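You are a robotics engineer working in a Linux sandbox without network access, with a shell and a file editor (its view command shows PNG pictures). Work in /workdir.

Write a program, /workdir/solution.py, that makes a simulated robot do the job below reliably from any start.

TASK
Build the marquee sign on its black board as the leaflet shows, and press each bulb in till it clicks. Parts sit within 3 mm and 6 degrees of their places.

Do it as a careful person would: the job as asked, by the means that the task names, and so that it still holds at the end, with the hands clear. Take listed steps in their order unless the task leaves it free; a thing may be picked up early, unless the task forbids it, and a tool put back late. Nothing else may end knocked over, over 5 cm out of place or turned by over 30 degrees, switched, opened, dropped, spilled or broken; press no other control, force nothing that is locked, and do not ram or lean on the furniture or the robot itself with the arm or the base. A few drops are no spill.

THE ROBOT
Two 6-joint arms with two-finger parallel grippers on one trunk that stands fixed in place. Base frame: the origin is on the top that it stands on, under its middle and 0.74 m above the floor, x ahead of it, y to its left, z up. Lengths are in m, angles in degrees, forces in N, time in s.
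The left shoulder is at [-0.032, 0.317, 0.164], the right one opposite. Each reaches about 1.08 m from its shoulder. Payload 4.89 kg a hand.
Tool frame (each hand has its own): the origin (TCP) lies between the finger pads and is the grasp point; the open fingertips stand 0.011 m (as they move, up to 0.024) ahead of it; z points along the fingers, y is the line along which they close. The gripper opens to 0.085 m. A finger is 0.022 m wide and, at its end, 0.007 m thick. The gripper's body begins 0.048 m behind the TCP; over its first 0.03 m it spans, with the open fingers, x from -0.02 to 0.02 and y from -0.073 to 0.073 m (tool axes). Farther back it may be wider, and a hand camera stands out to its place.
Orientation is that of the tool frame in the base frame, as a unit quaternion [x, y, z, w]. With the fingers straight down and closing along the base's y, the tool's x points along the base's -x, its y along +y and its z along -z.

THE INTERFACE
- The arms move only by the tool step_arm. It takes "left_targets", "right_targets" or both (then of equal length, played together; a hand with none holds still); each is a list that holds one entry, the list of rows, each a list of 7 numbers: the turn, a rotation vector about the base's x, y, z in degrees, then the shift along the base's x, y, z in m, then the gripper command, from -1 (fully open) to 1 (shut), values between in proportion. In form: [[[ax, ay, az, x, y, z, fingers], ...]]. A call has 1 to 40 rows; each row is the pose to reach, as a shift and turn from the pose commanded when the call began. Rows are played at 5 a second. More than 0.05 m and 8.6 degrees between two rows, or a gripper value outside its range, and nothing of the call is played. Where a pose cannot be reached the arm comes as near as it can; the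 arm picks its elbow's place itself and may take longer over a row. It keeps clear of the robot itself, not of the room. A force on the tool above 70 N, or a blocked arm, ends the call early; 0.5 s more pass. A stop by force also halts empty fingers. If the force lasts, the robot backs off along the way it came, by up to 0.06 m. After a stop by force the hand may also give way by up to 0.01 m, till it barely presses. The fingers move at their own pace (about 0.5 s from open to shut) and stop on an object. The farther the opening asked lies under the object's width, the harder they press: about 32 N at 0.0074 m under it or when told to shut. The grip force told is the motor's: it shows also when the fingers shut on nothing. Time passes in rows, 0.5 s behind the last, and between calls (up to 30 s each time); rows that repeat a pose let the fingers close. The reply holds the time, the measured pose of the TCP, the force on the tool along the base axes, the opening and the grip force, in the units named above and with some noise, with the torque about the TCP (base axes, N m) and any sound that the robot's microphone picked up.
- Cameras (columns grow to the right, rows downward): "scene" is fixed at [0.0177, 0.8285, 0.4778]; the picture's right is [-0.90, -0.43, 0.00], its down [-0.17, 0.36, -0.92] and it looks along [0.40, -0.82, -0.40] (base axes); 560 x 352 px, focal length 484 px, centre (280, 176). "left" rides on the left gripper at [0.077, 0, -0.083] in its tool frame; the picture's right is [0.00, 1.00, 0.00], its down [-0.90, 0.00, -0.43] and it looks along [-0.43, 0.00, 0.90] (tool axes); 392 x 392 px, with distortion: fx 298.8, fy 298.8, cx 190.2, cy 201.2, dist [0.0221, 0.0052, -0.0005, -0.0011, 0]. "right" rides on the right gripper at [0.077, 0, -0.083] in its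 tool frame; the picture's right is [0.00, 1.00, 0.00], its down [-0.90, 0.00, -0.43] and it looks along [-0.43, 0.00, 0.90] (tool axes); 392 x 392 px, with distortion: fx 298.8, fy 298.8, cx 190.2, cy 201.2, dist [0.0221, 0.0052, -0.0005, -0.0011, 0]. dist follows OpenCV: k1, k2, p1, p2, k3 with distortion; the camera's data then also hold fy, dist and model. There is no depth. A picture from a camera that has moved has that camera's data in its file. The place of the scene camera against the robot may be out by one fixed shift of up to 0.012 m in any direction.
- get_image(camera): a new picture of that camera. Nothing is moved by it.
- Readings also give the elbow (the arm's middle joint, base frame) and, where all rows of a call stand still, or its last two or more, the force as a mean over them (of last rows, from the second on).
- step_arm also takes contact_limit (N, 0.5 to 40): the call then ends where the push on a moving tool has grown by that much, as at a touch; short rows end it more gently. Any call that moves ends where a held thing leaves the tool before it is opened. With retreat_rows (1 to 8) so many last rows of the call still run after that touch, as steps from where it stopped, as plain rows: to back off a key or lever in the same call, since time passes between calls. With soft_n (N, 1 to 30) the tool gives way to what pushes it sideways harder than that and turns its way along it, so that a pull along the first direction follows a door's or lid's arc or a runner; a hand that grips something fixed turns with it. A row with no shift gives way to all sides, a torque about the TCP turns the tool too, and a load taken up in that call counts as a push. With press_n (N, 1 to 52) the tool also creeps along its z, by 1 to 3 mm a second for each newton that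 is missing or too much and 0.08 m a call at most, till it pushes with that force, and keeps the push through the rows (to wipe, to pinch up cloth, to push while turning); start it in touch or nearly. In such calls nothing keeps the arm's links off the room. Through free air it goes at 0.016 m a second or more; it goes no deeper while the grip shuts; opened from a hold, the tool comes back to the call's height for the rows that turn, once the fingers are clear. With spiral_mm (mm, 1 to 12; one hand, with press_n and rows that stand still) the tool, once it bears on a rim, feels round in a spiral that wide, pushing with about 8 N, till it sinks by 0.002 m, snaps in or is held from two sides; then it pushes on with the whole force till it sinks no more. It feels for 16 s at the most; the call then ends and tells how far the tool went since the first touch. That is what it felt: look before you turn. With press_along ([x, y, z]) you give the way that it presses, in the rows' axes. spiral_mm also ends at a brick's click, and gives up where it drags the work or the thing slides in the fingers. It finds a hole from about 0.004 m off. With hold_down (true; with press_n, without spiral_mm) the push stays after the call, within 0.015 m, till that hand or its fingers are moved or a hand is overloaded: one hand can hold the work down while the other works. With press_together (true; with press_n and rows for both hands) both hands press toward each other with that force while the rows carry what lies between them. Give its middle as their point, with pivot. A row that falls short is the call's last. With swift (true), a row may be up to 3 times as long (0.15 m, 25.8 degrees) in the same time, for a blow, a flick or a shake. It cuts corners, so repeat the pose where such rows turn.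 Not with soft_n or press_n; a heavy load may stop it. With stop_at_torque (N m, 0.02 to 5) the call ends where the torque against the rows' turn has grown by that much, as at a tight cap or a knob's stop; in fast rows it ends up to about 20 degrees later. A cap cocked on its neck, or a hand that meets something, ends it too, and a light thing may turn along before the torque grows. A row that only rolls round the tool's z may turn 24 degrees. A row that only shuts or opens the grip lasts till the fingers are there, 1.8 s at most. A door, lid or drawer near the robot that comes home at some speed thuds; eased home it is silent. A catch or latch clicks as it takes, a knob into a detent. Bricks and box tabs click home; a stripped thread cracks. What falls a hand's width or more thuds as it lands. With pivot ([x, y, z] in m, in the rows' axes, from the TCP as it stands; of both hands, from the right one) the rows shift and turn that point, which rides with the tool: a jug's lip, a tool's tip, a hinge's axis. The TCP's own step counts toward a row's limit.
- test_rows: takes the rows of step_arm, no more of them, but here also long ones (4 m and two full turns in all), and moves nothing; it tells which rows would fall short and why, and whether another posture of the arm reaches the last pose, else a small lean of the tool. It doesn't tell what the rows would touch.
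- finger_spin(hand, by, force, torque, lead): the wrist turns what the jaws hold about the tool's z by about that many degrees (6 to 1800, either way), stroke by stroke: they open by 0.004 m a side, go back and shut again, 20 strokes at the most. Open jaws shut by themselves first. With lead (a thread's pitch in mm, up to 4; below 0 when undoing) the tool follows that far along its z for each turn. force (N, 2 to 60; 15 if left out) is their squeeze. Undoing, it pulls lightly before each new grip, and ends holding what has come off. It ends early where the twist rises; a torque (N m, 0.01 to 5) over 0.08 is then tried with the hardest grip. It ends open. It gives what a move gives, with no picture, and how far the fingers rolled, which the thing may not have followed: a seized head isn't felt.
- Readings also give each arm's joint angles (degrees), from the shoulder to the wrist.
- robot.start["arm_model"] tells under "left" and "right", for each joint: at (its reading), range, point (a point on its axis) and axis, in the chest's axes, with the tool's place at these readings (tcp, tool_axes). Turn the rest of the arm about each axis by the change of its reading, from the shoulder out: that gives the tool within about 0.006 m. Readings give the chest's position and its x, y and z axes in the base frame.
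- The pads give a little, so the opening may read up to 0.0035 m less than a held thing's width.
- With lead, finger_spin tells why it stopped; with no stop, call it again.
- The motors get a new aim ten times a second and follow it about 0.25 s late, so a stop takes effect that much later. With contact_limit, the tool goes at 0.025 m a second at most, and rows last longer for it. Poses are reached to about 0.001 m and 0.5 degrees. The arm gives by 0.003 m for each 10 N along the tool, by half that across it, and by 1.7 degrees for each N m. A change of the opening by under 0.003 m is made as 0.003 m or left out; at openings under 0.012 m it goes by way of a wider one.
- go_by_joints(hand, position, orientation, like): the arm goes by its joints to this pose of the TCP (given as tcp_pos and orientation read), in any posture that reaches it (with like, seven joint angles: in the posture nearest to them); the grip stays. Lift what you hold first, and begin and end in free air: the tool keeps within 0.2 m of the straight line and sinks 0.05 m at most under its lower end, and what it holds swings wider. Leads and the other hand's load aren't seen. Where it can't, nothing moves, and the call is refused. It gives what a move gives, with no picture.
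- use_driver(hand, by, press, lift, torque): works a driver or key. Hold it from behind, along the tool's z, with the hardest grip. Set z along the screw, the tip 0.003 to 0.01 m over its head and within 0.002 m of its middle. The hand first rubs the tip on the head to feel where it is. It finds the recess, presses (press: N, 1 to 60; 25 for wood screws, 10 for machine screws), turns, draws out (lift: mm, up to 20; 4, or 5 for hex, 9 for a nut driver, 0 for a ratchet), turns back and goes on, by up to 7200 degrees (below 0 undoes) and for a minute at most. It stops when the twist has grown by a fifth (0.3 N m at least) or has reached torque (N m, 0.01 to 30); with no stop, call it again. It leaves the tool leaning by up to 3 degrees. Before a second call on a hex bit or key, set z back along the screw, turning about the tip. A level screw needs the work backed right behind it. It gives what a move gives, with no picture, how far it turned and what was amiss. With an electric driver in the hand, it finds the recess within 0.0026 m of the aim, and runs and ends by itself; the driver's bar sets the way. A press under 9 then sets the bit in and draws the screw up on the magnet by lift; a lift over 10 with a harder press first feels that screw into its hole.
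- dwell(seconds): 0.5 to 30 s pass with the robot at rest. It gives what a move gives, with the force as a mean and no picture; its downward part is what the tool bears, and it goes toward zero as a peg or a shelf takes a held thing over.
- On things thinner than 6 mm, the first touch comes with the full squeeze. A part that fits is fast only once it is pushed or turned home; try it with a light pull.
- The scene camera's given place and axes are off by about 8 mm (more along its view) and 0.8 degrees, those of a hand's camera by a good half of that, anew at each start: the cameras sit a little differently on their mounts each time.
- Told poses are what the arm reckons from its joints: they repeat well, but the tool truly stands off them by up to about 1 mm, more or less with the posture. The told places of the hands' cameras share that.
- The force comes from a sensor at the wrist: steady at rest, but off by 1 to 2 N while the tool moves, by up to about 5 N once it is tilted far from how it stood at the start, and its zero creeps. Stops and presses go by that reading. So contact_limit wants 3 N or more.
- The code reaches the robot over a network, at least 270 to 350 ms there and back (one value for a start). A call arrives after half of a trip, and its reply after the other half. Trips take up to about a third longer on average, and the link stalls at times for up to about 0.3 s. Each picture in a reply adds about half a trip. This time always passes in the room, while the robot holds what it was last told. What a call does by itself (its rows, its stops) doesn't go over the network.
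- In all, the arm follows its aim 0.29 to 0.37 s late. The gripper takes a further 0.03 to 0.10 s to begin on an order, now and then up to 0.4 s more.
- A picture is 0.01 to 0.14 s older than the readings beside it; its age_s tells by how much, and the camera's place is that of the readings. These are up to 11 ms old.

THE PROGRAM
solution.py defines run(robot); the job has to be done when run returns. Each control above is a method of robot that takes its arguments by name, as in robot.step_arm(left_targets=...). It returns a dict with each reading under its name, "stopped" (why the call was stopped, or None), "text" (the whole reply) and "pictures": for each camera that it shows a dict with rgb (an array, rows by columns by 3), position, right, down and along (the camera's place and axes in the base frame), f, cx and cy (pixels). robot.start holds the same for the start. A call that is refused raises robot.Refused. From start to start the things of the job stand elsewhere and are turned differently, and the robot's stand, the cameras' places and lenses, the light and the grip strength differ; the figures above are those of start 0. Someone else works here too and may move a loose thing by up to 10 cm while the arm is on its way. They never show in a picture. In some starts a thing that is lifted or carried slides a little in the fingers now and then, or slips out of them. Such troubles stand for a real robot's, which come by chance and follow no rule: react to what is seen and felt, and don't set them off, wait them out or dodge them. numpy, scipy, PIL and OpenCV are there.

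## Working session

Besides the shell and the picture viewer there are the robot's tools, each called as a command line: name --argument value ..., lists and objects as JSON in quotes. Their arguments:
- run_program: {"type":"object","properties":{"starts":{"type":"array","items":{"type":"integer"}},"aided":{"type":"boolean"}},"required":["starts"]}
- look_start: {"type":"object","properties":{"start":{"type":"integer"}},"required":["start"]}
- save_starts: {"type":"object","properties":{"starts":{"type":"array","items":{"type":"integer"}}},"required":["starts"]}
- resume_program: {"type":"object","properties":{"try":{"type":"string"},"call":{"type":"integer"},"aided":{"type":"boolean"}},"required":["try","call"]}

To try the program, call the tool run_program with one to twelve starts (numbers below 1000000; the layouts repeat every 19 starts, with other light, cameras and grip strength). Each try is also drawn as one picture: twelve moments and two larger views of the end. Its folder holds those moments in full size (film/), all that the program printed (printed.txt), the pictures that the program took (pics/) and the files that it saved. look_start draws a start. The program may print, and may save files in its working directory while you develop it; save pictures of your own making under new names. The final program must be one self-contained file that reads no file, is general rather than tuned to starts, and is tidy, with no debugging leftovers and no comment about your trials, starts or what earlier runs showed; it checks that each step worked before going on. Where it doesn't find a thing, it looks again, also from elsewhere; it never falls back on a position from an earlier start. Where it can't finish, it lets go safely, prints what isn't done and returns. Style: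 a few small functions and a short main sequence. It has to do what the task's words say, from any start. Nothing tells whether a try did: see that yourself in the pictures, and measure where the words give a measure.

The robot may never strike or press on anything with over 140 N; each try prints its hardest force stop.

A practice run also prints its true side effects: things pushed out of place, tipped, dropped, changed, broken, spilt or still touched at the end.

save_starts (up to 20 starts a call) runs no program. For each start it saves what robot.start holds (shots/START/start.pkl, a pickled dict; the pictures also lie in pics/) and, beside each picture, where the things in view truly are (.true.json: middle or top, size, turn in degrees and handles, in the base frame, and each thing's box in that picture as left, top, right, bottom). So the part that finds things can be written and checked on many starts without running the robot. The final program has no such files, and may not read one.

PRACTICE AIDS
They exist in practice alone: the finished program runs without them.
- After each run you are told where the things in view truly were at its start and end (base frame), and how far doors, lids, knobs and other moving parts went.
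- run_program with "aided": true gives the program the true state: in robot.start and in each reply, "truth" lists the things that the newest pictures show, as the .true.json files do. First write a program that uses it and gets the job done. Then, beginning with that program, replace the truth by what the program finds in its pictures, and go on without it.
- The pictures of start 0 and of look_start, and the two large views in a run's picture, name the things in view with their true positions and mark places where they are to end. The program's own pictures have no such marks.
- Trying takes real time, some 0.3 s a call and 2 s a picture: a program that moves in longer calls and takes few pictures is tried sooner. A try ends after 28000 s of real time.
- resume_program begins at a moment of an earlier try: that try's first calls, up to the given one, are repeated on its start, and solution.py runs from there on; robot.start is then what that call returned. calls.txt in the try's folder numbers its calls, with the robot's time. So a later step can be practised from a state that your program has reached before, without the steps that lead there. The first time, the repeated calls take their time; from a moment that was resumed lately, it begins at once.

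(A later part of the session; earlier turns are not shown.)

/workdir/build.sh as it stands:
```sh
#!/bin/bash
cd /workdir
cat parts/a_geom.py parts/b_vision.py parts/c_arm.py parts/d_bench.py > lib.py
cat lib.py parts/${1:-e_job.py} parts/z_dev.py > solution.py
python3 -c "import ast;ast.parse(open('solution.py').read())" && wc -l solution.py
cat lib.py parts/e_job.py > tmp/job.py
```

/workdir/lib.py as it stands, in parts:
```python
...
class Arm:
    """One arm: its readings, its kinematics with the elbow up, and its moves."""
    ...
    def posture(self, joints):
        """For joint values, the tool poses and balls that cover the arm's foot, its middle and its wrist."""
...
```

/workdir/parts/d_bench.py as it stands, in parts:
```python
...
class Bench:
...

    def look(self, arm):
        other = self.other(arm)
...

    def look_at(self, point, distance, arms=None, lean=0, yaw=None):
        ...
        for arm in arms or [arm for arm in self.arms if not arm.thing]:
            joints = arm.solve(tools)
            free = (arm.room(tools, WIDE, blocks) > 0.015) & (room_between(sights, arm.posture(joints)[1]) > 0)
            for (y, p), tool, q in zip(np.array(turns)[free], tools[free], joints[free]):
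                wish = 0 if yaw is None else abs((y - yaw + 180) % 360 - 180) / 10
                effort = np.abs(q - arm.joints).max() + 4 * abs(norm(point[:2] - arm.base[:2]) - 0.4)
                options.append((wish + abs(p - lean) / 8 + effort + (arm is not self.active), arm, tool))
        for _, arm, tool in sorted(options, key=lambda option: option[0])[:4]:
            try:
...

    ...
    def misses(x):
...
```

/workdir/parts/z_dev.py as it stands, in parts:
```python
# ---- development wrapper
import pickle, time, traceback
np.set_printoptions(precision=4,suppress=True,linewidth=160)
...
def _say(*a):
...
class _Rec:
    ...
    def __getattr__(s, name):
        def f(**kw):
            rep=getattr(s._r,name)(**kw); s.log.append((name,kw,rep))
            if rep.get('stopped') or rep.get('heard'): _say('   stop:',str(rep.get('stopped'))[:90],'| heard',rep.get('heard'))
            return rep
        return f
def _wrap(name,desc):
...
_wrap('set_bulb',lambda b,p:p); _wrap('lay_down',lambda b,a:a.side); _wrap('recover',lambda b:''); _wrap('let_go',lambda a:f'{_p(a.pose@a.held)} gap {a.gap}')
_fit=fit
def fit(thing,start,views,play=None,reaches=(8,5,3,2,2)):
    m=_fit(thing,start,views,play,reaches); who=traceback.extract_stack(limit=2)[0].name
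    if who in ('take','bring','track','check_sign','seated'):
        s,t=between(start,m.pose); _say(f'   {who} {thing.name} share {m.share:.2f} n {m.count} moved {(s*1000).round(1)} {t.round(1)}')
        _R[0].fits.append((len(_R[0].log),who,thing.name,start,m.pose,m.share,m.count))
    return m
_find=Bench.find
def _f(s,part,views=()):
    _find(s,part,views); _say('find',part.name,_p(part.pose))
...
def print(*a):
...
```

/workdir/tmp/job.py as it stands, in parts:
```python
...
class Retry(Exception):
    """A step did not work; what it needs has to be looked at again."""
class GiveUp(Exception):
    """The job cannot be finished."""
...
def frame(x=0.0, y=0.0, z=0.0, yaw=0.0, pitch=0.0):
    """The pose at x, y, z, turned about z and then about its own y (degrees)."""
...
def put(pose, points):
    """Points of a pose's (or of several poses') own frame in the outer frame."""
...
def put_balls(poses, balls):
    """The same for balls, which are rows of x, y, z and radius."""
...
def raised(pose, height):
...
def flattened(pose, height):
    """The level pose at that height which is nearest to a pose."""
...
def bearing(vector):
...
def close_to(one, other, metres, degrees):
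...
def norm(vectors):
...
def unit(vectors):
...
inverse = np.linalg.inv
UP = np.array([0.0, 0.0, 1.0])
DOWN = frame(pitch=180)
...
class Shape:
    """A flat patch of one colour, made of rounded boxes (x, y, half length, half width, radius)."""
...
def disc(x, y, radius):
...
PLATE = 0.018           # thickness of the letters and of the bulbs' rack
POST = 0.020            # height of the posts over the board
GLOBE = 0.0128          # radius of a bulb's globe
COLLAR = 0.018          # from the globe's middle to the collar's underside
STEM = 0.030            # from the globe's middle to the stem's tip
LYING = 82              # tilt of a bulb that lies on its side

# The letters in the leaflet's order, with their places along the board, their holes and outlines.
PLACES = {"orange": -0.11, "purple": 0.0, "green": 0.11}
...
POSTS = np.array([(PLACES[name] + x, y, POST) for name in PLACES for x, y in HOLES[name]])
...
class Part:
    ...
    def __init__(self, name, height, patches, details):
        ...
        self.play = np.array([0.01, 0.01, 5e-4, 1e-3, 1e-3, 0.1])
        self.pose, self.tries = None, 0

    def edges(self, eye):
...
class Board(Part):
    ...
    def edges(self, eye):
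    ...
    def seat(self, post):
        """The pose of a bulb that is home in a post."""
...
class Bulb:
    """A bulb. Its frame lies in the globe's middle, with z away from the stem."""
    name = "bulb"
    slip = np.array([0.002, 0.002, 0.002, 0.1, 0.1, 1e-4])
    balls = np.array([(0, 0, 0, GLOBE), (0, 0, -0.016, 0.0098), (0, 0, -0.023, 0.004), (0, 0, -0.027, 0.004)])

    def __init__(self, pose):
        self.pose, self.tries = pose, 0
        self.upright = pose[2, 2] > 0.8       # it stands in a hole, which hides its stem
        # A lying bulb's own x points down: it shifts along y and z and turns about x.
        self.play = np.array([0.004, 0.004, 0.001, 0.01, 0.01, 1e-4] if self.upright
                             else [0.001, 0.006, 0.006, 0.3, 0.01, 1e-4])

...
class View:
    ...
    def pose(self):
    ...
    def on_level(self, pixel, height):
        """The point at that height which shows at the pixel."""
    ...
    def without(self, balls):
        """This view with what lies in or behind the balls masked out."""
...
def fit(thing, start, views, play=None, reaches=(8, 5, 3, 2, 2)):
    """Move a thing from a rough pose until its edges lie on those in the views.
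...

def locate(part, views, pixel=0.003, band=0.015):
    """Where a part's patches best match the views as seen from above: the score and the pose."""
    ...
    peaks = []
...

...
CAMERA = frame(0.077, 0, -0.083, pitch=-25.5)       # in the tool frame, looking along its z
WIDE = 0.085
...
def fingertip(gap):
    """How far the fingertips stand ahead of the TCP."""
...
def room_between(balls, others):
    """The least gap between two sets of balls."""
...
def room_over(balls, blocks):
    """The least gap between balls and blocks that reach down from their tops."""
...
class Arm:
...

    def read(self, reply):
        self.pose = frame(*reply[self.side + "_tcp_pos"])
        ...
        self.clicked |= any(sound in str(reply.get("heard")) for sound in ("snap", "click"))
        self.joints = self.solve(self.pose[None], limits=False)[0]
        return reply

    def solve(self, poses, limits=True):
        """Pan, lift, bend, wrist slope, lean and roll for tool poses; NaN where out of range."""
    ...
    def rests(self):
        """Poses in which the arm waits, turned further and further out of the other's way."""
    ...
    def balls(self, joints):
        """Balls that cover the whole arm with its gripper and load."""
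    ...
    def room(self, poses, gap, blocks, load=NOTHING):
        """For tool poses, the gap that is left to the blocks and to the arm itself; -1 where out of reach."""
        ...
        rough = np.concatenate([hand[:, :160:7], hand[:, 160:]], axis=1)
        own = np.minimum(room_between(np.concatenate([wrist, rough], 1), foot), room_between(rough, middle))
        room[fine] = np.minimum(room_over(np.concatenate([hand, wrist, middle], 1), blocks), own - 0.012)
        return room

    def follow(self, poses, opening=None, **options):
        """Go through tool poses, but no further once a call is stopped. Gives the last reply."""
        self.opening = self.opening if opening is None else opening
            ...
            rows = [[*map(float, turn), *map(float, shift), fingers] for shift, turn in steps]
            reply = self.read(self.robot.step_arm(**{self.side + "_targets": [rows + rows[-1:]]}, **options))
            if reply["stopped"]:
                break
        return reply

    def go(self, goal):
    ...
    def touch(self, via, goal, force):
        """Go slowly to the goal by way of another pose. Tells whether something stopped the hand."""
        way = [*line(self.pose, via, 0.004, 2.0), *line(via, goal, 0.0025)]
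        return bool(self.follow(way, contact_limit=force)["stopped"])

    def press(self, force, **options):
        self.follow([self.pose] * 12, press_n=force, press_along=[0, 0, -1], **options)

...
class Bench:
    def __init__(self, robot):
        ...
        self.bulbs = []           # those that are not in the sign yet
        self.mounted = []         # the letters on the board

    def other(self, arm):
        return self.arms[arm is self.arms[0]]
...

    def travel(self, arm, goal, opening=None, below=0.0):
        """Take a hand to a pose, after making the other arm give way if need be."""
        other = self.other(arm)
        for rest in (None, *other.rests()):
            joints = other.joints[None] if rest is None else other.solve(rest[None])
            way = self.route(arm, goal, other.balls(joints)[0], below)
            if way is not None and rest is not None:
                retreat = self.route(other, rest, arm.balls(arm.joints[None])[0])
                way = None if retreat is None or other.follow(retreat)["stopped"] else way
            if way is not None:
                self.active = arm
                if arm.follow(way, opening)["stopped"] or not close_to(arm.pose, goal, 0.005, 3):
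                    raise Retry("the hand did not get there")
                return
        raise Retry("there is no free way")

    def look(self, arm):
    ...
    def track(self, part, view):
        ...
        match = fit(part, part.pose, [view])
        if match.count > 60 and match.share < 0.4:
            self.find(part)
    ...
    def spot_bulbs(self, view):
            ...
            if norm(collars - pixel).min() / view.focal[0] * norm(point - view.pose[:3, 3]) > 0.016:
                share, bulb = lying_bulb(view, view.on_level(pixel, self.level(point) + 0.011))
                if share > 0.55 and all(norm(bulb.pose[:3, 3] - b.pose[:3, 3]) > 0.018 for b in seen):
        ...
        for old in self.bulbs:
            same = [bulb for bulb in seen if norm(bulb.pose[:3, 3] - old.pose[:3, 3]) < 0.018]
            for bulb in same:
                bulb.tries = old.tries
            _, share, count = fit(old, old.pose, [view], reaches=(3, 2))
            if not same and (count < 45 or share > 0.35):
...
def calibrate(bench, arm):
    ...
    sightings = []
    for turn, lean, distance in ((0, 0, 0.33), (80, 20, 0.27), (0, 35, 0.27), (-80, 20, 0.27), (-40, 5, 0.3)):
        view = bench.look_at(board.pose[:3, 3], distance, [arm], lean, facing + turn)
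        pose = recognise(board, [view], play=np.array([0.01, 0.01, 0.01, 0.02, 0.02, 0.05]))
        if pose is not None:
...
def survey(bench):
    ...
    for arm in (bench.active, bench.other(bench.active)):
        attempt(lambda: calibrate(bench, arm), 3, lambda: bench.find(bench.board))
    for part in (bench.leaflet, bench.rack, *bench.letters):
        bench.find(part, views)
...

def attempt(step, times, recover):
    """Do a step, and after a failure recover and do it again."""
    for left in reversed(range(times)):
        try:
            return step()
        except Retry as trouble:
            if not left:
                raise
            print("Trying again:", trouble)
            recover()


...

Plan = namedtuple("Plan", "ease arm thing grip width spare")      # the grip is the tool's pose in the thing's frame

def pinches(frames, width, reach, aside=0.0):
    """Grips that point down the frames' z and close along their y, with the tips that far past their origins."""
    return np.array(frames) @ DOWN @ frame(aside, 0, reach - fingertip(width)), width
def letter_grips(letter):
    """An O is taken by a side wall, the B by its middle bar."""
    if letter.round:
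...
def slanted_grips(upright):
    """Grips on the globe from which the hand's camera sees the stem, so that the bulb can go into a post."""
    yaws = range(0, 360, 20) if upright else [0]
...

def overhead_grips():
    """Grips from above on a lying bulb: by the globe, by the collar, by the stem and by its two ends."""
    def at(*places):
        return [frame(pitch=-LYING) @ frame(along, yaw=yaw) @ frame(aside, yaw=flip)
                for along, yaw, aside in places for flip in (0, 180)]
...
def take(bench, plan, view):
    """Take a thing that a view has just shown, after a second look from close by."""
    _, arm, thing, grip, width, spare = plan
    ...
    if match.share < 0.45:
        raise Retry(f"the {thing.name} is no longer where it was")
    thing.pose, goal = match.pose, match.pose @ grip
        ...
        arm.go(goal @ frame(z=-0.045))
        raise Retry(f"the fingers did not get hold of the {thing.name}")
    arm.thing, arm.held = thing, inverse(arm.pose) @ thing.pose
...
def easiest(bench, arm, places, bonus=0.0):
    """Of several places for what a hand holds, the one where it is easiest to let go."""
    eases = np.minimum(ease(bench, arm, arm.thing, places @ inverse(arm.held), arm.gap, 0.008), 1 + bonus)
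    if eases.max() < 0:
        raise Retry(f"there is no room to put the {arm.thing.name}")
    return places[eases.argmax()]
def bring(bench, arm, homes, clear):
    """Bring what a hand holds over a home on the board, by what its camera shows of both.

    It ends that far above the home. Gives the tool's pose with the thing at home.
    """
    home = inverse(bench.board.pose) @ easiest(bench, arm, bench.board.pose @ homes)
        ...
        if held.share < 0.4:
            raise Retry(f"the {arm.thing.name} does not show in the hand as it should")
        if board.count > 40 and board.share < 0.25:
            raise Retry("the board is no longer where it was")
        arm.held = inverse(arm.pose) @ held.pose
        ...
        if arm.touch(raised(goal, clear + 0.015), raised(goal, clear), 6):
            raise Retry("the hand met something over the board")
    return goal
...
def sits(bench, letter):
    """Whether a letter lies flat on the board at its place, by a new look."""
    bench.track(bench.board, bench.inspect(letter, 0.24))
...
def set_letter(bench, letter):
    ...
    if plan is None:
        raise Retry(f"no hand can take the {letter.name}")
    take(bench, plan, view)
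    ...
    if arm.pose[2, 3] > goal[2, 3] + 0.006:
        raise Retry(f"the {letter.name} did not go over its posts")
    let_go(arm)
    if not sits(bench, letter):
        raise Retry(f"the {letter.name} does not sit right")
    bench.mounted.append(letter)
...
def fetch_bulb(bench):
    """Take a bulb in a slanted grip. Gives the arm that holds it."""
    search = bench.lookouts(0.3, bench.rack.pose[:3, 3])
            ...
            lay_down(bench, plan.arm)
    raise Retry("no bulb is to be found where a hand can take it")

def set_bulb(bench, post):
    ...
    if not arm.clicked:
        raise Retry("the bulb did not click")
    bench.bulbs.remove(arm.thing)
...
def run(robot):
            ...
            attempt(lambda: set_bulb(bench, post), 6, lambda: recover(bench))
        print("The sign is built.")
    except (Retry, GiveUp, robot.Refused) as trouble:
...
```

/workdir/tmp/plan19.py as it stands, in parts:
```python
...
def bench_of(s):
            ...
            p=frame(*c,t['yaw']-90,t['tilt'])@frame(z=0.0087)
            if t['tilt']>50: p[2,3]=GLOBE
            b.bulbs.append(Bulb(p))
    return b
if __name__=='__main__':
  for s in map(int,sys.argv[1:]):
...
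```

```bash
cd /workdir && python3 - <<'E'
def sub(p,*pairs):
    s=open(p).read()
    for a,b in pairs:
        assert s.count(a)==1,(p,a,s.count(a))
        s=s.replace(a,b)
    open(p,'w').write(s)
sub('parts/a_geom.py',
('''LYING = 82              # tilt of a bulb that lies on its side
''','''LYING = 82              # tilt of a bulb that lies on its side
LOW = 0.012             # and the height of its globe's middle
'''),
("self.pose, self.tries = None, 0","self.pose = None"),
("self.pose, self.tries = pose, 0","self.pose = pose"),
("slip = np.array([0.002, 0.002, 0.002, 0.1, 0.1, 1e-4])","slip = np.array([0.0015, 0.002, 0.0015, 0.1, 0.01, 1e-4])"),
('''        self.play = np.array([0.004, 0.004, 0.001, 0.01, 0.01, 1e-4] if self.upright
                             else [0.001, 0.006, 0.006, 0.3, 0.01, 1e-4])''',
'''        self.play = np.array([0.004, 0.004, 3e-4, 0.01, 0.01, 1e-4] if self.upright
                             else [2e-4, 0.006, 0.006, 0.3, 0.01, 1e-4])'''),
('''    def __init__(self, pose):
        self.pose = pose
''','''    outline = Shape("any", [disc(0, 0, GLOBE), (-0.014, 0, 0.004, 0.0094, 0), (-0.022, 0, 0.008, 0.0037, 0.0036)],
                    spacing=0.0005).edges[:, 0]       # of a lying one from above, with the stem toward -x

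    def __init__(self, pose):
        self.pose = pose
'''),
("(0, 0, -0.027, 0.004)])\n\n    outline","(0, 0, -0.027, 0.004)])\n    outline"),
)
sub('parts/b_vision.py',
('''def locate(part''','''def refit(thing, start, views, play, reaches):
    """The same for a thing that is seldom further off than the play, but then much further."""
    near, far = fit(thing, start, views, play, reaches), fit(thing, start, views, 10 * play, reaches)
    return far if far.share > near.share + 0.1 else near


def locate(part'''),
)
sub('parts/c_arm.py',
('''        own = np.minimum(room_between(np.concatenate([wrist, rough], 1), foot), room_between(rough, middle))
        room[fine] = np.minimum(room_over(np.concatenate([hand, wrist, middle], 1), blocks), own - 0.012)
''','''        room[fine] = np.min([room_over(np.concatenate([hand, wrist, middle], 1), blocks),
                             room_between(wrist, foot) - 0.038,
                             room_between(rough, np.concatenate([foot, middle], 1)) - 0.025], axis=0)
'''),
("self.follow([self.pose] * 12, press_n=force","self.follow([self.pose] * 8, press_n=force"),
)
sub('parts/d_bench.py',
('''        self.mounted = []         # the letters on the board
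''','''        self.mounted = []         # the letters on the board
        self.failed = []          # tool poses in which a grip has failed
'''),
('''    def travel(self, arm, goal, opening=None, below=0.0):
        """Take a hand to a pose, after making the other arm give way if need be."""
        other = self.other(arm)
        for rest in (None, *other.rests()):
            joints = other.joints[None] if rest is None else other.solve(rest[None])
            way = self.route(arm, goal, other.balls(joints)[0], below)
            if way is not None and rest is not None:
                retreat = self.route(other, rest, arm.balls(arm.joints[None])[0])
                way = None if retreat is None or other.follow(retreat)["stopped"] else way
            if way is not None:
                self.active = arm
                if arm.follow(way, opening)["stopped"] or not close_to(arm.pose, goal, 0.005, 3):
                    raise Retry("the hand did not get there")
                return
        raise Retry("there is no free way")
''','''    def ways(self, arm, goal, below=0.05):
        """The way for the other arm to make room, if it has to, and the way to a tool pose; or None."""
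        other = self.other(arm)
        for rest in (other.pose, *other.rests()):
            way = self.route(arm, goal, other.balls(other.solve(rest[None], limits=False))[0], below)
            if way is not None:
                retreat = [] if rest is other.pose else self.route(other, rest, arm.balls(arm.joints[None])[0])
                if retreat is not None:
                    return retreat, way
        return None

    def travel(self, arm, goal, opening=None, below=0.05):
        ways = self.ways(arm, goal, below)
        if ways is None:
            raise Retry("there is no free way")
        self.active = arm
        if self.other(arm).follow(ways[0]) or arm.follow(ways[1], opening) or not close_to(arm.pose, goal, 0.005, 3):
            raise Retry("the hand did not get there")
'''),
("if match.count > 60 and match.share < 0.4:","if match.count > 60 and match.share < 0.55:"),
("view.on_level(pixel, self.level(point) + 0.011)","view.on_level(pixel, self.level(point) + LOW - 0.002)"),
('''            same = [bulb for bulb in seen if norm(bulb.pose[:3, 3] - old.pose[:3, 3]) < 0.018]
            for bulb in same:
                bulb.tries = old.tries
''','''            same = any(norm(bulb.pose[:3, 3] - old.pose[:3, 3]) < 0.018 for bulb in seen)
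'''),
('''    for turn, lean, distance in ((0, 0, 0.33), (80, 20, 0.27), (0, 35, 0.27), (-80, 20, 0.27), (-40, 5, 0.3)):
        view = bench.look_at(board.pose[:3, 3], distance, [arm], lean, facing + turn)
''','''    for end, turn, lean, distance in ((0.05, 0, 0, 0.34), (0, 80, 20, 0.29), (-0.05, 0, 35, 0.29),
                                      (0, -80, 20, 0.29), (-0.05, -40, 5, 0.34)):
        view = bench.look_at((board.pose @ frame(end))[:3, 3], distance, [arm], lean, facing + turn)
'''),
('''        attempt(lambda: calibrate(bench, arm), 3, lambda: bench.find(bench.board))
''','''        attempt(bench, calibrate, arm, lambda bench: bench.find(bench.board))
'''),
('''def attempt(step, times, recover):
    """Do a step, and after a failure recover and do it again."""
    for left in reversed(range(times)):
        try:
            return step()
        except Retry as trouble:
            if not left:
                raise
            print("Trying again:", trouble)
            recover()
''','''def attempt(bench, step, subject, recovery):
    """Do a step; after a failure, recover and do it again."""
    for failures in range(8):
        try:
            if failures:
                recovery(bench)
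            return step(bench, subject)
        except (Retry, bench.robot.Refused) as trouble:
            print(f"Trouble: {trouble}.")
    raise GiveUp("one step failed again and again")
'''),
)
sub('parts/c_arm.py',
('''but no further once a call is stopped. Gives the last reply."""''','''but no further once something stops the hand. Tells whether it did."""'''),
('''            reply = self.read(self.robot.step_arm(**{self.side + "_targets": [rows + rows[-1:]]}, **options))
            if reply["stopped"]:
                break
        return reply
''','''            reply = self.robot.step_arm(**{self.side + "_targets": [rows + rows[-1:]]}, **options)
            self.read(reply)
            if reply["stopped"]:
                return True
        return False
'''),
('''limits=False)[0]
        return reply
''','''limits=False)[0]
'''),
('''        return bool(self.follow(way, contact_limit=force)["stopped"])''','''        return self.follow(way, contact_limit=force)'''),
('''    def read(self, reply):''','''    def above(self, pose):
        return self.pose[2, 3] - pose[2, 3]

    def read(self, reply):'''),
)
E
cat > parts/e_job.py <<'E'
# ---------------------------------------------------------------- grips

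Plan = namedtuple("Plan", "ease arm thing grip width spare")      # the grip is the tool's pose in the thing's frame


def pinches(frames, width, reach, aside=0.0):
    """Grips that point down the frames' z and close along their y, with the tips that far past their origins."""
    return np.array(frames) @ DOWN @ frame(aside, 0, reach - fingertip(width)), width


def letter_grips(letter):
    """An O is taken by a side wall, the B by its middle bar."""
    if letter.round:
        return [pinches([frame(x, yaw=yaw) for x in (-0.03375, 0.03375) for yaw in (90, -90)], 0.029, 0.011)]
    return [pinches([frame(yaw=yaw) for yaw in (0, 180)], 0.025, 0.011)]


def slanted_grips(upright):
    """Grips on the globe from which the hand's camera sees the stem, so that the bulb can go into a post."""
    yaws = range(0, 360, 20) if upright else [0]
    return [pinches([frame(yaw=yaw, pitch=-35) for yaw in yaws], 2 * GLOBE, 0.007, 0.003)]


def overhead_grips(skews):
    """Grips from above on a lying bulb, by how far (as a slope) their two points of touch are from opposite."""
    frames = {}
    for yaw, aside in itertools.product(range(0, 180, 12), np.arange(-0.036, 0.037, 0.004)):
        pads = frame(yaw=yaw) @ frame(aside)
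        points = put(inverse(pads), Bulb.outline)[:, :2]
        inner, outer = (points[np.abs(points[:, 0]) < half] for half in (0.008, 0.012))
        if len(inner) > 20 and np.ptp(outer[:, 1]) < np.ptp(inner[:, 1]) + 0.0005:
            near, far = (inner[np.abs(inner[:, 1] - end(inner[:, 1])) < 0.0003].mean(0) for end in (min, max))
            skew, width = np.abs(far - near)
            if skews[0] <= skew / width < skews[1]:
                centred = frame(pitch=-LYING) @ pads @ frame(y=(near[1] + far[1]) / 2)
                frames.setdefault(round(width, 3), []).extend([centred, centred @ frame(yaw=180)])
    return [pinches(frames[width], width, 0.008) for width in frames]


def ease(bench, arm, thing, tools, width, spare):
    """How easily a hand gets into and out of tool poses round a thing; 0 where it cannot."""
    blocks = bench.blocks(but=thing)
    rooms = np.array([arm.room(tools, width, blocks)] + [arm.room(tools @ frame(z=-back), width + spare, blocks)
                                                         for back in (0, 0.007, 0.014, 0.025, 0.045)])
    effort = np.abs(arm.solve(tools) - arm.joints).max(1) + 3 * (arm is not bench.active)
    failures = np.array([sum(close_to(tool, failed, 0.008, 20) for failed in bench.failed) for tool in tools])
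    eases = (np.minimum(rooms, spare / 2).mean(0) - 1e-4 * effort) * 0.6 ** failures
    return np.where(rooms.min(0) > 0.0012, eases, 0)


def plan_grip(bench, thing, grips, homes=()):
    """The easiest way to take a thing that also lets it be put at one of its homes, or None."""
    plans = []
    for arm, (poses, width), spare in itertools.product(bench.arms, grips, (0.012, 0.006)):
        eases = ease(bench, arm, thing, thing.pose @ poses, width, spare)
        if len(homes):
            eases = np.minimum(eases, np.max([ease(bench, arm, thing, home @ poses, width, spare)
                                              for home in homes], axis=0))
        plans += [Plan(value, arm, thing, pose, width, spare) for value, pose in zip(eases, poses) if value > 0]
    plans.sort(key=lambda plan: -plan.ease)
    return next((plan for plan in plans if bench.ways(plan.arm, thing.pose @ plan.grip @ frame(z=-0.045))), None)


def plan_bulb(bench, bulbs):
    """The bulb to take next and how: if possible in a slanted grip, else from above, to lay it down elsewhere."""
    bulbs = sorted(bulbs, key=lambda bulb: -bulb.pose[2, 3])
    choices = [(bulb, slanted_grips(bulb.upright)) for bulb in bulbs]
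    for grips in (overhead_grips((0, 0.1)), overhead_grips((0.1, 0.5))):
        choices += [(bulb, grips) for bulb in bulbs if not bulb.upright]
    plans = []
    for plan in filter(None, (plan_grip(bench, bulb, grips) for bulb, grips in choices)):
        plans.append(plan)
        if plan.ease > 0.0035:
            break
    return max(plans, key=lambda plan: plan.ease, default=None)


# ---------------------------------------------------------------- taking, bringing and letting go

def take(bench, plan, view):
    """Take a thing that a view has just shown, after a second look from close by."""
    _, arm, thing, grip, width, spare = plan
    bench.failed.append(thing.pose @ grip)
    if view.arm is not arm:
        view = bench.look_at(thing.pose[:3, 3], 0.22, [arm])
    bench.travel(arm, thing.pose @ grip @ frame(z=-0.045), width + spare)
    match = refit(thing, thing.pose, [view, bench.look(arm)], thing.play, (6, 4, 3, 2))
    if match.share < 0.45:
        raise Retry(f"the {thing.name} is no longer where it was")
    thing.pose, goal = match.pose, match.pose @ grip
    arm.touch(goal @ frame(z=-0.032), goal, 5)
    if close_to(arm.pose, goal, 0.003, 3):
        arm.set_fingers(0.0)
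    if arm.opening or not -0.0045 < arm.gap - width < 0.003:
        arm.set_fingers(width + spare)
        arm.go(goal @ frame(z=-0.045))
        raise Retry(f"the fingers did not get hold of the {thing.name}")
    arm.thing, arm.held = thing, inverse(arm.pose) @ thing.pose
    arm.go(raised(arm.pose, 0.03))
    arm.check_hold()
    bench.failed.pop()


def easiest(bench, arm, places, bonus=0.0):
    """Of several places for what a hand holds, the one where it is easiest to let go."""
    tools = places @ inverse(arm.held)
    eases = ease(bench, arm, arm.thing, tools, arm.gap, 0.01)
    for best in np.argsort(-(eases + bonus)):
        if eases[best] > 0 and bench.ways(arm, raised(tools[best], 0.05)):
            return places[best]
    raise Retry(f"there is no room to put the {arm.thing.name}")


def bring(bench, arm, homes, clear):
    """Bring what a hand holds over a home on the board, by what its camera shows of both.

    It ends that far above the home. Gives the tool's pose with the thing at home.
    """
    home = inverse(bench.board.pose) @ easiest(bench, arm, bench.board.pose @ homes)
    bench.travel(arm, raised(bench.board.pose @ home @ inverse(arm.held), 0.05))
    for _ in range(3):
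        arm.check_hold()
        view = bench.look(arm)
        held = refit(arm.thing, arm.pose @ arm.held, [view], arm.thing.slip, (16, 10, 6, 3, 2))
        hiding = [put_balls(held.pose, arm.thing.balls)] + [put_balls(bench.board.seat(post), Bulb.balls[:2])
                                                            for post in bench.board.filled]
        board = fit(bench.board, bench.board.pose, [view.without(np.vstack(hiding))],
                    np.array([0.002, 0.002, 0.002, 0.005, 0.005, 0.01]), (6, 4, 3, 2))
        if held.share < 0.4:
            raise Retry(f"the {arm.thing.name} does not show in the hand as it should")
        if board.count > 40 and board.share < 0.3:
            raise Retry("the board is no longer where it was")
        if board.count > 100 and board.share > 0.6:
            bench.place(bench.board, board.pose)
        arm.held = inverse(arm.pose) @ held.pose
        goal = board.pose @ home @ inverse(arm.held)
        if close_to(arm.pose, raised(goal, clear), 0.004, 4):
            break
        if arm.touch(raised(goal, clear + 0.015), raised(goal, clear), 6):
            raise Retry("the hand met something over the board")
    return goal


def let_go(arm):
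    arm.set_fingers(arm.gap + 0.01)
    arm.thing.pose, arm.thing = arm.pose @ arm.held, None
    arm.go(arm.pose @ frame(z=-0.035))


def free_places(bench, bulb):
    """Places to lay a bulb on and beside the rack, and how easily a slanted grip takes it from there."""
    spots = [(x, y, LOW) for x in (-0.058, 0, 0.058) for y in (-0.029, 0.029)] + [
        (x, y, LOW - PLATE) for x in (-0.17, 0, 0.17) for y in (-0.14, 0, 0.14) if x or y]
    places = bench.rack.pose @ np.array([frame(*spot, yaw, LYING) for spot in spots for yaw in range(0, 360, 30)])
    places = places[room_over(put_balls(places, Bulb.balls + (0, 0, 0, 0.0)), bench.blocks(but=bulb)) > -0.002]
    (grip, width), = slanted_grips(upright=False)
    eases = np.max([ease(bench, arm, bulb, places @ grip, width, 0.012) for arm in bench.arms], axis=0)
    return places, eases + 0.001 * (places[:, 2, 3] > PLATE)


def lay_down(bench, arm):
    """Lay a letter back where it was taken, or a bulb where there is room round it."""
    thing = arm.thing
    places = free_places(bench, thing) if isinstance(thing, Bulb) else [thing.pose[None]]
    goal = easiest(bench, arm, *places) @ inverse(arm.held)
    bench.travel(arm, raised(goal, 0.05))
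    arm.touch(raised(goal, 0.02), raised(goal, -0.003), 4)
    let_go(arm)
    if isinstance(thing, Bulb):
        bench.bulbs[bench.bulbs.index(thing)] = Bulb(thing.pose)


def empty_hands(bench):
    """Lay down what a hand still holds. What it has lost is taken to lie below it."""
    for arm in bench.arms:
        if arm.thing and arm.gap > 0.003:
            arm.go(raised(arm.pose, 0.03))
            lay_down(bench, arm)
        elif arm.thing:
            arm.thing.pose, arm.thing = flattened(arm.pose @ arm.held, 0.03), None


def recover(bench):
    empty_hands(bench)
    for part in (bench.board, bench.rack):
        bench.spot_bulbs(bench.inspect(part, 0.33))


# ---------------------------------------------------------------- the job

def sits(bench, letter):
    """Whether a letter lies flat on the board at its place, by a new look."""
    bench.track(bench.board, bench.inspect(letter, 0.24))
    return any(close_to(letter.pose, bench.board.pose @ home, 0.003, 4) for home in letter.homes)


def set_letter(bench, letter):
    view = bench.inspect(letter, 0.2)
    plan = plan_grip(bench, letter, letter_grips(letter), bench.board.pose @ letter.homes)
    if plan is None:
        raise Retry(f"no hand can take the {letter.name}")
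    take(bench, plan, view)
    arm = plan.arm
    goal = bring(bench, arm, letter.homes, POST + 0.007)
    arm.touch(raised(goal, POST + 0.004), raised(goal, -0.002), 8)
    if arm.above(goal) > 0.001:
        arm.press(12, soft_n=3)
    if arm.above(goal) > POST - 0.004:
        arm.press(12, spiral_mm=4)
    arm.check_hold()
    if arm.above(goal) > 0.006:
        raise Retry(f"the {letter.name} did not go over its posts")
    let_go(arm)
    if not sits(bench, letter):
        raise Retry(f"the {letter.name} does not sit right")
    bench.mounted.append(letter)


def fetch_bulb(bench):
    """Take a bulb in a slanted grip. Gives the arm that holds it."""
    search = bench.lookouts(0.3, bench.rack.pose[:3, 3])
    for _ in range(2 * len(LOOKOUTS)):
        plan = plan_bulb(bench, bench.bulbs)
        spot = plan.thing.pose[:3, 3] if plan else np.inf
        view = bench.look_at(spot, 0.22) if plan else next(search, None)
        if view is None:
            break
        if not bench.track(bench.rack, view):
            continue
        bench.spot_bulbs(view)
        plan = plan_bulb(bench, [bulb for bulb in bench.bulbs if norm(bulb.pose[:3, 3] - spot) < 0.03])
        if plan:
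            take(bench, plan, view)
            arm, ahead = plan.arm, plan.grip[:3, 2]
            arm.thing.upright, arm.held = False, arm.held @ frame(yaw=bearing(ahead))
            if ahead[2] < -0.7:
                return arm
            lay_down(bench, arm)
    raise Retry("no bulb is to be found where a hand can take it")


def enter_bore(arm, goal):
    """Set the stem into its post. If it bears on the rim, try along the line of sight, which the picture tells least."""
    clear = STEM - COLLAR + 0.004
    sight = unit((goal @ arm.held - goal @ CAMERA)[:3, 3] * (1, 1, 0))
    for miss in (0, 0.003, -0.003, 0.0055, -0.0055):
        aim = frame(*miss * sight) @ goal
        arm.touch(raised(aim, clear), raised(aim, 0.004), 4)
        arm.press(12)
        arm.check_hold()
        if arm.above(goal) < 0.007:
            return
        arm.go(raised(aim, clear))
    raise Retry("the stem did not find its post")


def push_on_globe(bench, arm, post):
    """Press a bulb that stands in its post home with the shut fingertips. Tells whether it is home."""
    tools, _ = pinches([bench.board.seat(post) @ frame(yaw=yaw) for yaw in range(0, 360, 30)], 0.0, -GLOBE)
    goal = tools[ease(bench, arm, None, raised(tools, 0.01), 0.0, 0.01).argmax()]
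    bench.travel(arm, raised(goal, 0.04), 0.0)
    arm.touch(raised(goal, 0.015), raised(goal, -0.003), 4)
    arm.press(30)
    home = arm.clicked or abs(arm.above(goal)) < 0.0025
    arm.go(raised(goal, 0.04))
    return home


def set_bulb(bench, post):
    arm = fetch_bulb(bench)
    homes = np.array([frame(*POSTS[post] + COLLAR * UP, yaw) for yaw in range(0, 360, 15)])
    goal = bring(bench, arm, homes, STEM - COLLAR + 0.007)
    arm.clicked = False
    enter_bore(arm, goal)
    for force in (19, 26):
        if not arm.clicked and arm.above(goal) > -0.002:
            arm.press(force)
    bench.bulbs.remove(arm.thing)
    let_go(arm)
    if not (arm.clicked or push_on_globe(bench, arm, post)):
        raise Retry("the bulb did not click")
    bench.board.filled.append(post)


def withdraw(bench):
    """Set down what is still held and take both hands up and away."""
    with contextlib.suppress(Retry):
        empty_hands(bench)
    for arm in (bench.active, bench.other(bench.active)):
        if arm.thing:
            arm.touch(arm.pose, raised(arm.pose, -arm.pose[2, 3]), 4)
            let_go(arm)
        with contextlib.suppress(Retry):
            bench.travel(arm, arm.rests()[0], WIDE)


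def run(robot):
    bench = Bench(robot)
    try:
        survey(bench)
        for letter in bench.letters:
            attempt(bench, set_letter, letter, recover)
        for post in range(len(POSTS)):
            attempt(bench, set_bulb, post, recover)
        print("The sign is built.")
    except GiveUp as trouble:
        letters, bulbs = len(bench.letters) - len(bench.mounted), len(POSTS) - len(bench.board.filled)
        print(f"Not done, as {trouble}: {letters} letters and {bulbs} bulbs are left.")
    withdraw(bench)
E
./build.sh && cd tmp && python3 - <<'E'
import re
s=open('plan19.py').read()
s=s[:s.index("if __name__")]+'''def solve(b,out):
    for l in b.letters:
        if l.pose is not None:
            p=plan_grip(b,l,letter_grips(l),b.board.pose@l.homes); out.append('L-' if p is None else f'L{p.arm.side[0]}{p.ease*1000:.1f}')
        l.pose=b.board.pose@l.homes[0]; b.mounted.append(l)
    for post in range(len(b.bulbs)):
        p=plan_bulb(b,b.bulbs)
        if p is None: out.append(f'STUCK {[u.pose[:2,3] for u in b.bulbs]}'); return False
        b.active=p.arm; sl=p.grip[2,2]<-0.7
        out.append(('U' if p.thing.upright else 'S' if sl else f'O{p.width*1000:.0f}')+f'{p.arm.side[0]}{p.ease*1000:.1f}')
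        g=slanted_grips(False)[0][0][0]
        homes=b.board.pose@np.array([frame(*POSTS[post]+COLLAR*UP,y) for y in range(0,360,15)])
        e=ease(b,p.arm,p.thing,homes@g,0.0252,0.01).max()
        if e<0.003: out.append(f'place{e:.4f}')
        b.bulbs.remove(p.thing); b.board.filled.append(post)
    return True
def rest(b):
    for a in b.arms: a.pose=a.rests()[0]; a.joints=a.solve(a.pose[None])[0]
if __name__=='__main__':
  for s in map(int,sys.argv[1:]):
    b=bench_of(s); t=time.time(); out=[]; rest(b)
    if b.leaflet.pose is None: b.leaflet.pose=frame(0.525,-0.04,0.041); out.append('noleaf')
    if b.rack.pose is None or b.board.pose is None: print(s,'no rack/board'); continue
    n=len(b.bulbs); solve(b,out)
    print(s,n,' '.join(out),round(time.time()-t))
'''
open('plan19.py','w').write(s.replace('p[2,3]=GLOBE','p[2,3]=LOW'))
E
python3 -c "
from job import *
import time
t=time.time()
for sk in ((0,0.1),(0.1,0.5)): print([(float(w),len(p)) for p,w in overhead_grips(sk)],time.time()-t)
"; (python3 plan19.py 5 9 & python3 plan19.py 10 18; wait)
```

```text
1266 solution.py
[(0.007, 2), (0.019, 2), (0.025, 30), (0.043, 16)] 0.03112030029296875
[(0.026, 2), (0.029, 2), (0.028, 6), (0.031, 4), (0.032, 4), (0.039, 8), (0.041, 10), (0.042, 2), (0.036, 2), (0.025, 2)] 0.06114649772644043
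5 10 Ll5.9 Lr4.6 Ll5.9 Ul5.3 Ul5.3 Ul5.3 Ul5.3 Ul5.3 Sl4.3 O43l5.5 O43l5.6 O43r5.3 O43r4.3 15
9 10 Ll5.8 Lr4.6 Ll5.9 Ul5.3 Ul5.3 Ul5.4 Ul5.3 Sr4.1 O7r5.2 O19r5.3 O43r5.5 O43r5.6 O43r5.6 8
10 10 Ll5.8 Lr4.6 Ll5.9 Ul5.3 Ul5.3 Ul5.3 Ul5.3 Ul5.3 Sr4.1 O25r5.4 O36r5.0 O41r5.4 O32r5.5 14
18 10 Ll5.8 Lr4.6 Ur5.1 Ur5.3 O43r5.2 O43l5.2 O25r5.1 O43l5.2 O25r5.1 O25r5.4 O19r5.3 O43r5.6 74
```

```bash
cd /workdir && cat > tmp/ed.py <<'E'
def sub(p,*pairs):
    p='/workdir/parts/'+p; s=open(p).read()
    for a,b in pairs:
        assert s.count(a)==1,(p,a,s.count(a))
        s=s.replace(a,b)
    open(p,'w').write(s)
E
cd tmp && python3 - <<'E'
from ed import sub
sub('e_job.py',
('''def overhead_grips(skews):
    """Grips from above on a lying bulb, by how far (as a slope) their two points of touch are from opposite."""
    frames = {}
''','''def overhead_grips():
    """Grips from above on a lying bulb, in three kinds: on the globe, square on other parts, and askew."""
    kinds = [{}, {}, {}]
'''),
('''            if skews[0] <= skew / width < skews[1]:
                centred = frame(pitch=-LYING) @ pads @ frame(y=(near[1] + far[1]) / 2)
                frames.setdefault(round(width, 3), []).extend([centred, centred @ frame(yaw=180)])
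    return [pinches(frames[width], width, 0.008) for width in frames]
''','''            if skew < 0.5 * width:
                centred = frame(pitch=-LYING) @ pads @ frame(y=(near[1] + far[1]) / 2)
                kind = kinds[2 if skew > 0.1 * width else int(abs(width - 2 * GLOBE) > 0.001)]
                kind.setdefault(round(width, 3), []).extend([centred, centred @ frame(yaw=180)])
    return [[pinches(frames, width, 0.008) for width, frames in kind.items()] for kind in kinds]
'''),
('''    effort = np.abs(arm.solve(tools) - arm.joints).max(1) + 3 * (arm is not bench.active)
''',''),
("1e-4 * effort)","1e-4 * bench.effort(arm, tools))"),
('''    plans.sort(key=lambda plan: -plan.ease)
    return next((plan for plan in plans if bench.ways(plan.arm, thing.pose @ plan.grip @ frame(z=-0.045))), None)
''','''    misses = dict.fromkeys(bench.arms, 0)
    for plan in sorted(plans, key=lambda plan: -plan.ease):
        if misses[plan.arm] < 6 and bench.ways(plan.arm, thing.pose @ plan.grip @ frame(z=-0.045)):
            return plan
        misses[plan.arm] += 1
    return None
'''),
('''    choices = [(bulb, slanted_grips(bulb.upright)) for bulb in bulbs]
    for grips in (overhead_grips((0, 0.1)), overhead_grips((0.1, 0.5))):
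        choices += [(bulb, grips) for bulb in bulbs if not bulb.upright]
''','''    choices = [(bulb, slanted_grips(bulb.upright)) for bulb in bulbs] + [
        (bulb, grips) for grips in overhead_grips() for bulb in bulbs if not bulb.upright]
'''),
("put_balls(places, Bulb.balls + (0, 0, 0, 0.0))","put_balls(places, Bulb.balls)"),
)
sub('d_bench.py',
('''    def look(self, arm):''','''    def effort(self, arm, tools):
        """How awkward tool poses are for an arm: by its joints' travel, its stretch and a change of arms."""
        stretch = np.abs(norm(tools[:, :2, 3] - arm.base[:2]) - 0.4)
        return np.abs(arm.solve(tools) - arm.joints).max(1) + 5 * stretch + 1.5 * (arm is not self.active)

    def look(self, arm):'''),
('''            joints = arm.solve(tools)
            free = (arm.room(tools, WIDE, blocks) > 0.015) & (room_between(sights, arm.posture(joints)[1]) > 0)
            for (y, p), tool, q in zip(np.array(turns)[free], tools[free], joints[free]):
                wish = 0 if yaw is None else abs((y - yaw + 180) % 360 - 180) / 10
                effort = np.abs(q - arm.joints).max() + 4 * abs(norm(point[:2] - arm.base[:2]) - 0.4)
                options.append((wish + abs(p - lean) / 8 + effort + (arm is not self.active), arm, tool))
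''','''            foot = arm.posture(arm.solve(tools))[1]
            free = (arm.room(tools, WIDE, blocks) > 0.015) & (room_between(sights, foot) > 0)
            for (y, p), tool, effort in zip(np.array(turns)[free], tools[free], self.effort(arm, tools[free])):
                wish = 0 if yaw is None else abs((y - yaw + 180) % 360 - 180) / 10
                options.append((wish + abs(p - lean) / 8 + effort, arm, tool))
'''),
)
E
cd .. && ./build.sh && cd tmp && cat > rnd.py <<'E'
from plan19 import *
from plot import draw
def layout(seed):
    rng=np.random.default_rng(seed); b=bench_of([5,9,10,18][seed%4]); rest(b)
    if b.leaflet.pose is None: b.leaflet.pose=frame(0.525,-0.04,0.041)
    b.bulbs=[]
    for l in b.letters: l.pose=None
    while len(b.bulbs)<9:
        x,y=rng.uniform(-0.17,0.17),rng.uniform(-0.14,0.14)
        if abs(x)<0.12 and abs(y)<0.09: continue
        p=b.rack.pose@frame(x,y,LOW-PLATE,rng.uniform(0,360),LYING)
        if room_over(put_balls(p,Bulb.balls)[None],b.blocks()[1:])[0]>0.0015: b.bulbs.append(Bulb(p))
    return b
if __name__=='__main__':
  for s in range(int(sys.argv[1]),int(sys.argv[2])):
    b=layout(s); out=[]; t=time.time(); ok=solve(b,out); print(s,' '.join(out[3:] if out[0][0]=='L' else out),round(time.time()-t),flush=True)
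E
export OMP_NUM_THREADS=1 OPENBLAS_NUM_THREADS=1; (timeout 560 python3 rnd.py 0 12 > o1.txt & timeout 560 python3 rnd.py 12 24 > o2.txt; wait); cat o1.txt o2.txt
```

```text
1273 solution.py
0 Sr4.2 O25r5.4 O25r5.3 O25r5.1 O25l3.9 O25r5.3 O43r5.6 O43l3.9 STUCK [array([ 0.1949, -0.3694])] 116
1 Sl4.4 O25r5.3 O25r5.4 O25r5.4 O25r5.4 O25l4.5 O25l5.2 O25l4.8 O19l5.2 18
2 Sl4.4 O25r5.2 O25l4.5 O25l5.3 O25l5.1 O43r5.4 O7l4.8 Sr4.2 O43r5.5 27
3 Sr4.2 O25r5.4 O25r4.7 O25r5.4 O25l5.0 O43r5.3 STUCK [array([ 0.1591, -0.4087]), array([ 0.2295, -0.4746]), array([ 0.2638, -0.4695])] 28
4 O25r5.0 O25r5.4 O25r5.4 O25r5.3 O25l5.0 O43l5.4 O43l5.4 O43r5.4 O19r5.4 17
5 Sl4.3 Sl4.3 Sr4.3 Sr4.5 Sr4.5 O25r5.4 O43r5.5 O32r4.3 O25l5.1 11
6 Sr4.2 Sl4.2 O25l5.1 O25r4.1 O25r5.4 O25r5.4 O25r5.4 O25r4.7 O25r5.3 11
7 Sr4.3 Sr4.4 O25r5.3 O25r5.4 O25r5.4 O25r5.4 O25r4.8 O43r5.5 O43r5.6 6
8 Sl4.2 Sl4.1 Sr4.2 O25r5.3 O25r5.1 O25r5.4 O25l5.1 O25r5.2 O43r5.5 7
9 O25l5.2 O25l5.2 O25l5.3 O25l5.3 O25l5.2 O25l5.2 O25r5.2 O43r5.5 Sr4.3 40
10 Sr4.3 Sr4.5 Sr4.5 Sl4.0 O25r5.2 O25l4.5 O25l5.3 O43l5.4 O43l5.3 24
11 Sr4.3 O25r5.4 O25r5.4 O25l5.0 O25l5.2 O25r5.2 STUCK [array([ 0.2454, -0.4703]), array([ 0.1511, -0.3075]), array([ 0.1616, -0.47  ])] 69
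12 Sl4.3 Sl4.3 Sl4.3 O25r4.0 O25r5.4 O25r5.4 O25r5.2 O25r5.1 O43r4.9 6
13 Sr4.3 Sr4.5 Sl4.0 O25l4.6 O25r5.3 O25r5.3 O25r5.4 O43r5.5 O43r5.5 10
14 Sr4.1 Sl4.0 Sr4.0 O25r5.4 O25r5.4 O25l5.0 O25l4.4 O25l5.3 O43l5.4 20
15 O25r5.3 O25r5.3 O25r5.4 O25r5.4 O43r5.6 STUCK [array([ 0.2471, -0.4624]), array([ 0.1556, -0.4059]), array([ 0.1986, -0.4639]), array([ 0.1493, -0.3448])] 98
16 Sl4.3 Sr4.3 O25r5.3 Sr4.5 O25r5.4 O25l3.7 O25l5.3 O32l4.8 O43l5.3 18
17 O25l5.2 O25l5.3 O25l5.2 O25l5.3 O25l4.7 O25l5.2 O25r5.2 O25r5.3 O43r5.6 11
18 Sl4.4 Sr4.2 Sr4.3 O25r5.3 O25r5.4 O43l5.2 O7l4.8 O43r5.4 O43r5.5 23
19 Sl4.3 O25r5.3 O25r4.4 O43r5.5 O19r5.3 O43r5.5 STUCK [array([ 0.1504, -0.388 ]), array([ 0.1626, -0.4574]), array([ 0.1352, -0.3125])] 92
20 Sr3.5 Sr4.4 Sr4.4 Sr4.4 O25r5.3 O25r5.4 O25r5.4 O43l5.2 O43r5.4 11
21 Sl4.3 Sl4.1 Sl4.2 Sl4.4 O25r5.2 O25r5.4 O25l5.0 O43r5.4 O25r5.4 5
22 Sl4.2 O25l5.2 O25l5.3 O19r5.1 O43r5.5 O43r5.6 O25r5.4 O43r4.6 O41r5.6 21
23 Sr4.2 Sr4.4 O25r5.4 O25r5.4 O25r5.0 O25r5.3 O43r2.5 STUCK [array([ 0.1517, -0.3477]), array([ 0.3013, -0.4435])] 77
```

```bash
cd /workdir/tmp && python3 - <<'E'
from ed import sub
sub('e_job.py',
('''in three kinds: on the globe, square on other parts, and askew."""
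    kinds = [{}, {}, {}]
''','''in four kinds: on the globe, square on other parts, askew, and leaning."""
    kinds = [{}, {}, {}, {}]
'''),
('''            if skew < 0.5 * width:
                centred = frame(pitch=-LYING) @ pads @ frame(y=(near[1] + far[1]) / 2)
                kind = kinds[2 if skew > 0.1 * width else int(abs(width - 2 * GLOBE) > 0.001)]
                kind.setdefault(round(width, 3), []).extend([centred, centred @ frame(yaw=180)])
''','''            centred = frame(pitch=-LYING) @ pads @ frame(y=(near[1] + far[1]) / 2)
            frames = [(2 if skew > 0.1 * width else int(abs(width - 2 * GLOBE) > 0.001), centred)]
            if 0.02 < width < 0.033 and abs(near[0] + far[0]) < 0.006:
                frames += [(3, centred @ frame(pitch=lean) @ frame(z=0.004)) for lean in (-40, -25, 25, 40)]
            for kind, pose in frames if skew < 0.5 * width else ():
                kinds[kind].setdefault(round(width, 3), []).extend([pose, pose @ frame(yaw=180)])
'''),
)
E
cd .. && ./build.sh && cd tmp && export OMP_NUM_THREADS=1 OPENBLAS_NUM_THREADS=1; ( (for s in 0 3 11; do python3 rnd.py $s $((s+1)); done) & (for s in 15 19 23; do python3 rnd.py $s $((s+1)); done); wait)
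```

```text
1275 solution.py
0 Sr4.2 O25r5.4 O25r5.3 O25r5.1 O25l3.9 O25r5.3 O43r5.6 O43l3.9 O32l5.1 121
15 O25r5.3 O25r5.3 O25r5.4 O25r5.4 O43r5.6 O32r4.6 O32r5.1 O29l4.9 STUCK [array([ 0.1556, -0.4059])] 165
3 Sr4.2 O25r5.4 O25r4.7 O25r5.4 O25l5.0 O43r5.3 O31r5.2 O32r5.3 STUCK [array([ 0.1591, -0.4087])] 57
11 Sr4.3 O25r5.4 O25r5.4 O25l5.0 O25l5.2 O25r5.2 O32r5.3 O32l5.0 O32r4.2 109
19 Sl4.3 O25r5.3 O25r4.4 O43r5.5 O19r5.3 O43r5.5 O28r4.3 O32l5.0 STUCK [array([ 0.1504, -0.388 ])] 167
23 Sr4.2 Sr4.4 O25r5.4 O25r5.4 O25r5.0 O25r5.3 O32r5.3 O43r4.9 STUCK [array([ 0.1517, -0.3477])] 110
```

```bash
cd /workdir && python3 - <<'E'
s=open('parts/z_dev.py').read()
s=s.replace("""    m=_fit(thing,start,views,play,reaches); who=traceback.extract_stack(limit=2)[0].name
""","""    m=_fit(thing,start,views,play,reaches); who=traceback.extract_stack(limit=2)[0].name
    return _note(who,thing,start,m)
_refit=refit
def refit(thing,start,views,play,reaches):
    return _note(traceback.extract_stack(limit=2)[0].name,thing,start,_refit(thing,start,views,play,reaches))
def _note(who,thing,start,m):
""")
s=s.replace("_fit=fit\n","""_wrap('push_on_globe',lambda b,a,p:p)
_press=Arm.press
def _pr(s,force,**o):
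    z=s.pose[2,3]; _press(s,force,**o); g=sys._getframe(1).f_locals.get('goal')
    _say(f'   press {force} {o or ""} from {(z-g[2,3])*1000:.1f} to {s.above(g)*1000:.1f} lateral {((s.pose-g)[:2,3]*1000).round(1)} gap {s.gap} clicked {s.clicked}')
Arm.press=_pr
_survey=survey
def survey(b):
    _survey(b); _say('survey bulbs',len(b.bulbs),'upright',sum(u.upright for u in b.bulbs))
    pickle.dump(dict(parts=[p.pose for p in (b.board,b.rack,b.leaflet,*b.letters)],bulbs=[u.pose for u in b.bulbs]),open('survey.pkl','wb'))
_fit=fit
""")
s=s.replace("import pickle, time, traceback","import pickle, time, traceback, sys")
s=s.replace("""            if rep.get('stopped') or rep.get('heard'): _say('   stop:',str(rep.get('stopped'))[:90],'| heard',rep.get('heard'))
""","""            st=str(rep.get('stopped') or '')
            if rep.get('heard') or (st and 'as much as was asked' not in st): _say('   stop:',st[:110],'| heard',rep.get('heard'))
            if 'short by' in rep.get('text',''): _say('   SHORT',[l for l in rep['text'].split('\\n') if 'short by' in l][0][-110:])
""")
open('parts/z_dev.py','w').write(s)
E
./build.sh
```

```text
1292 solution.py
```

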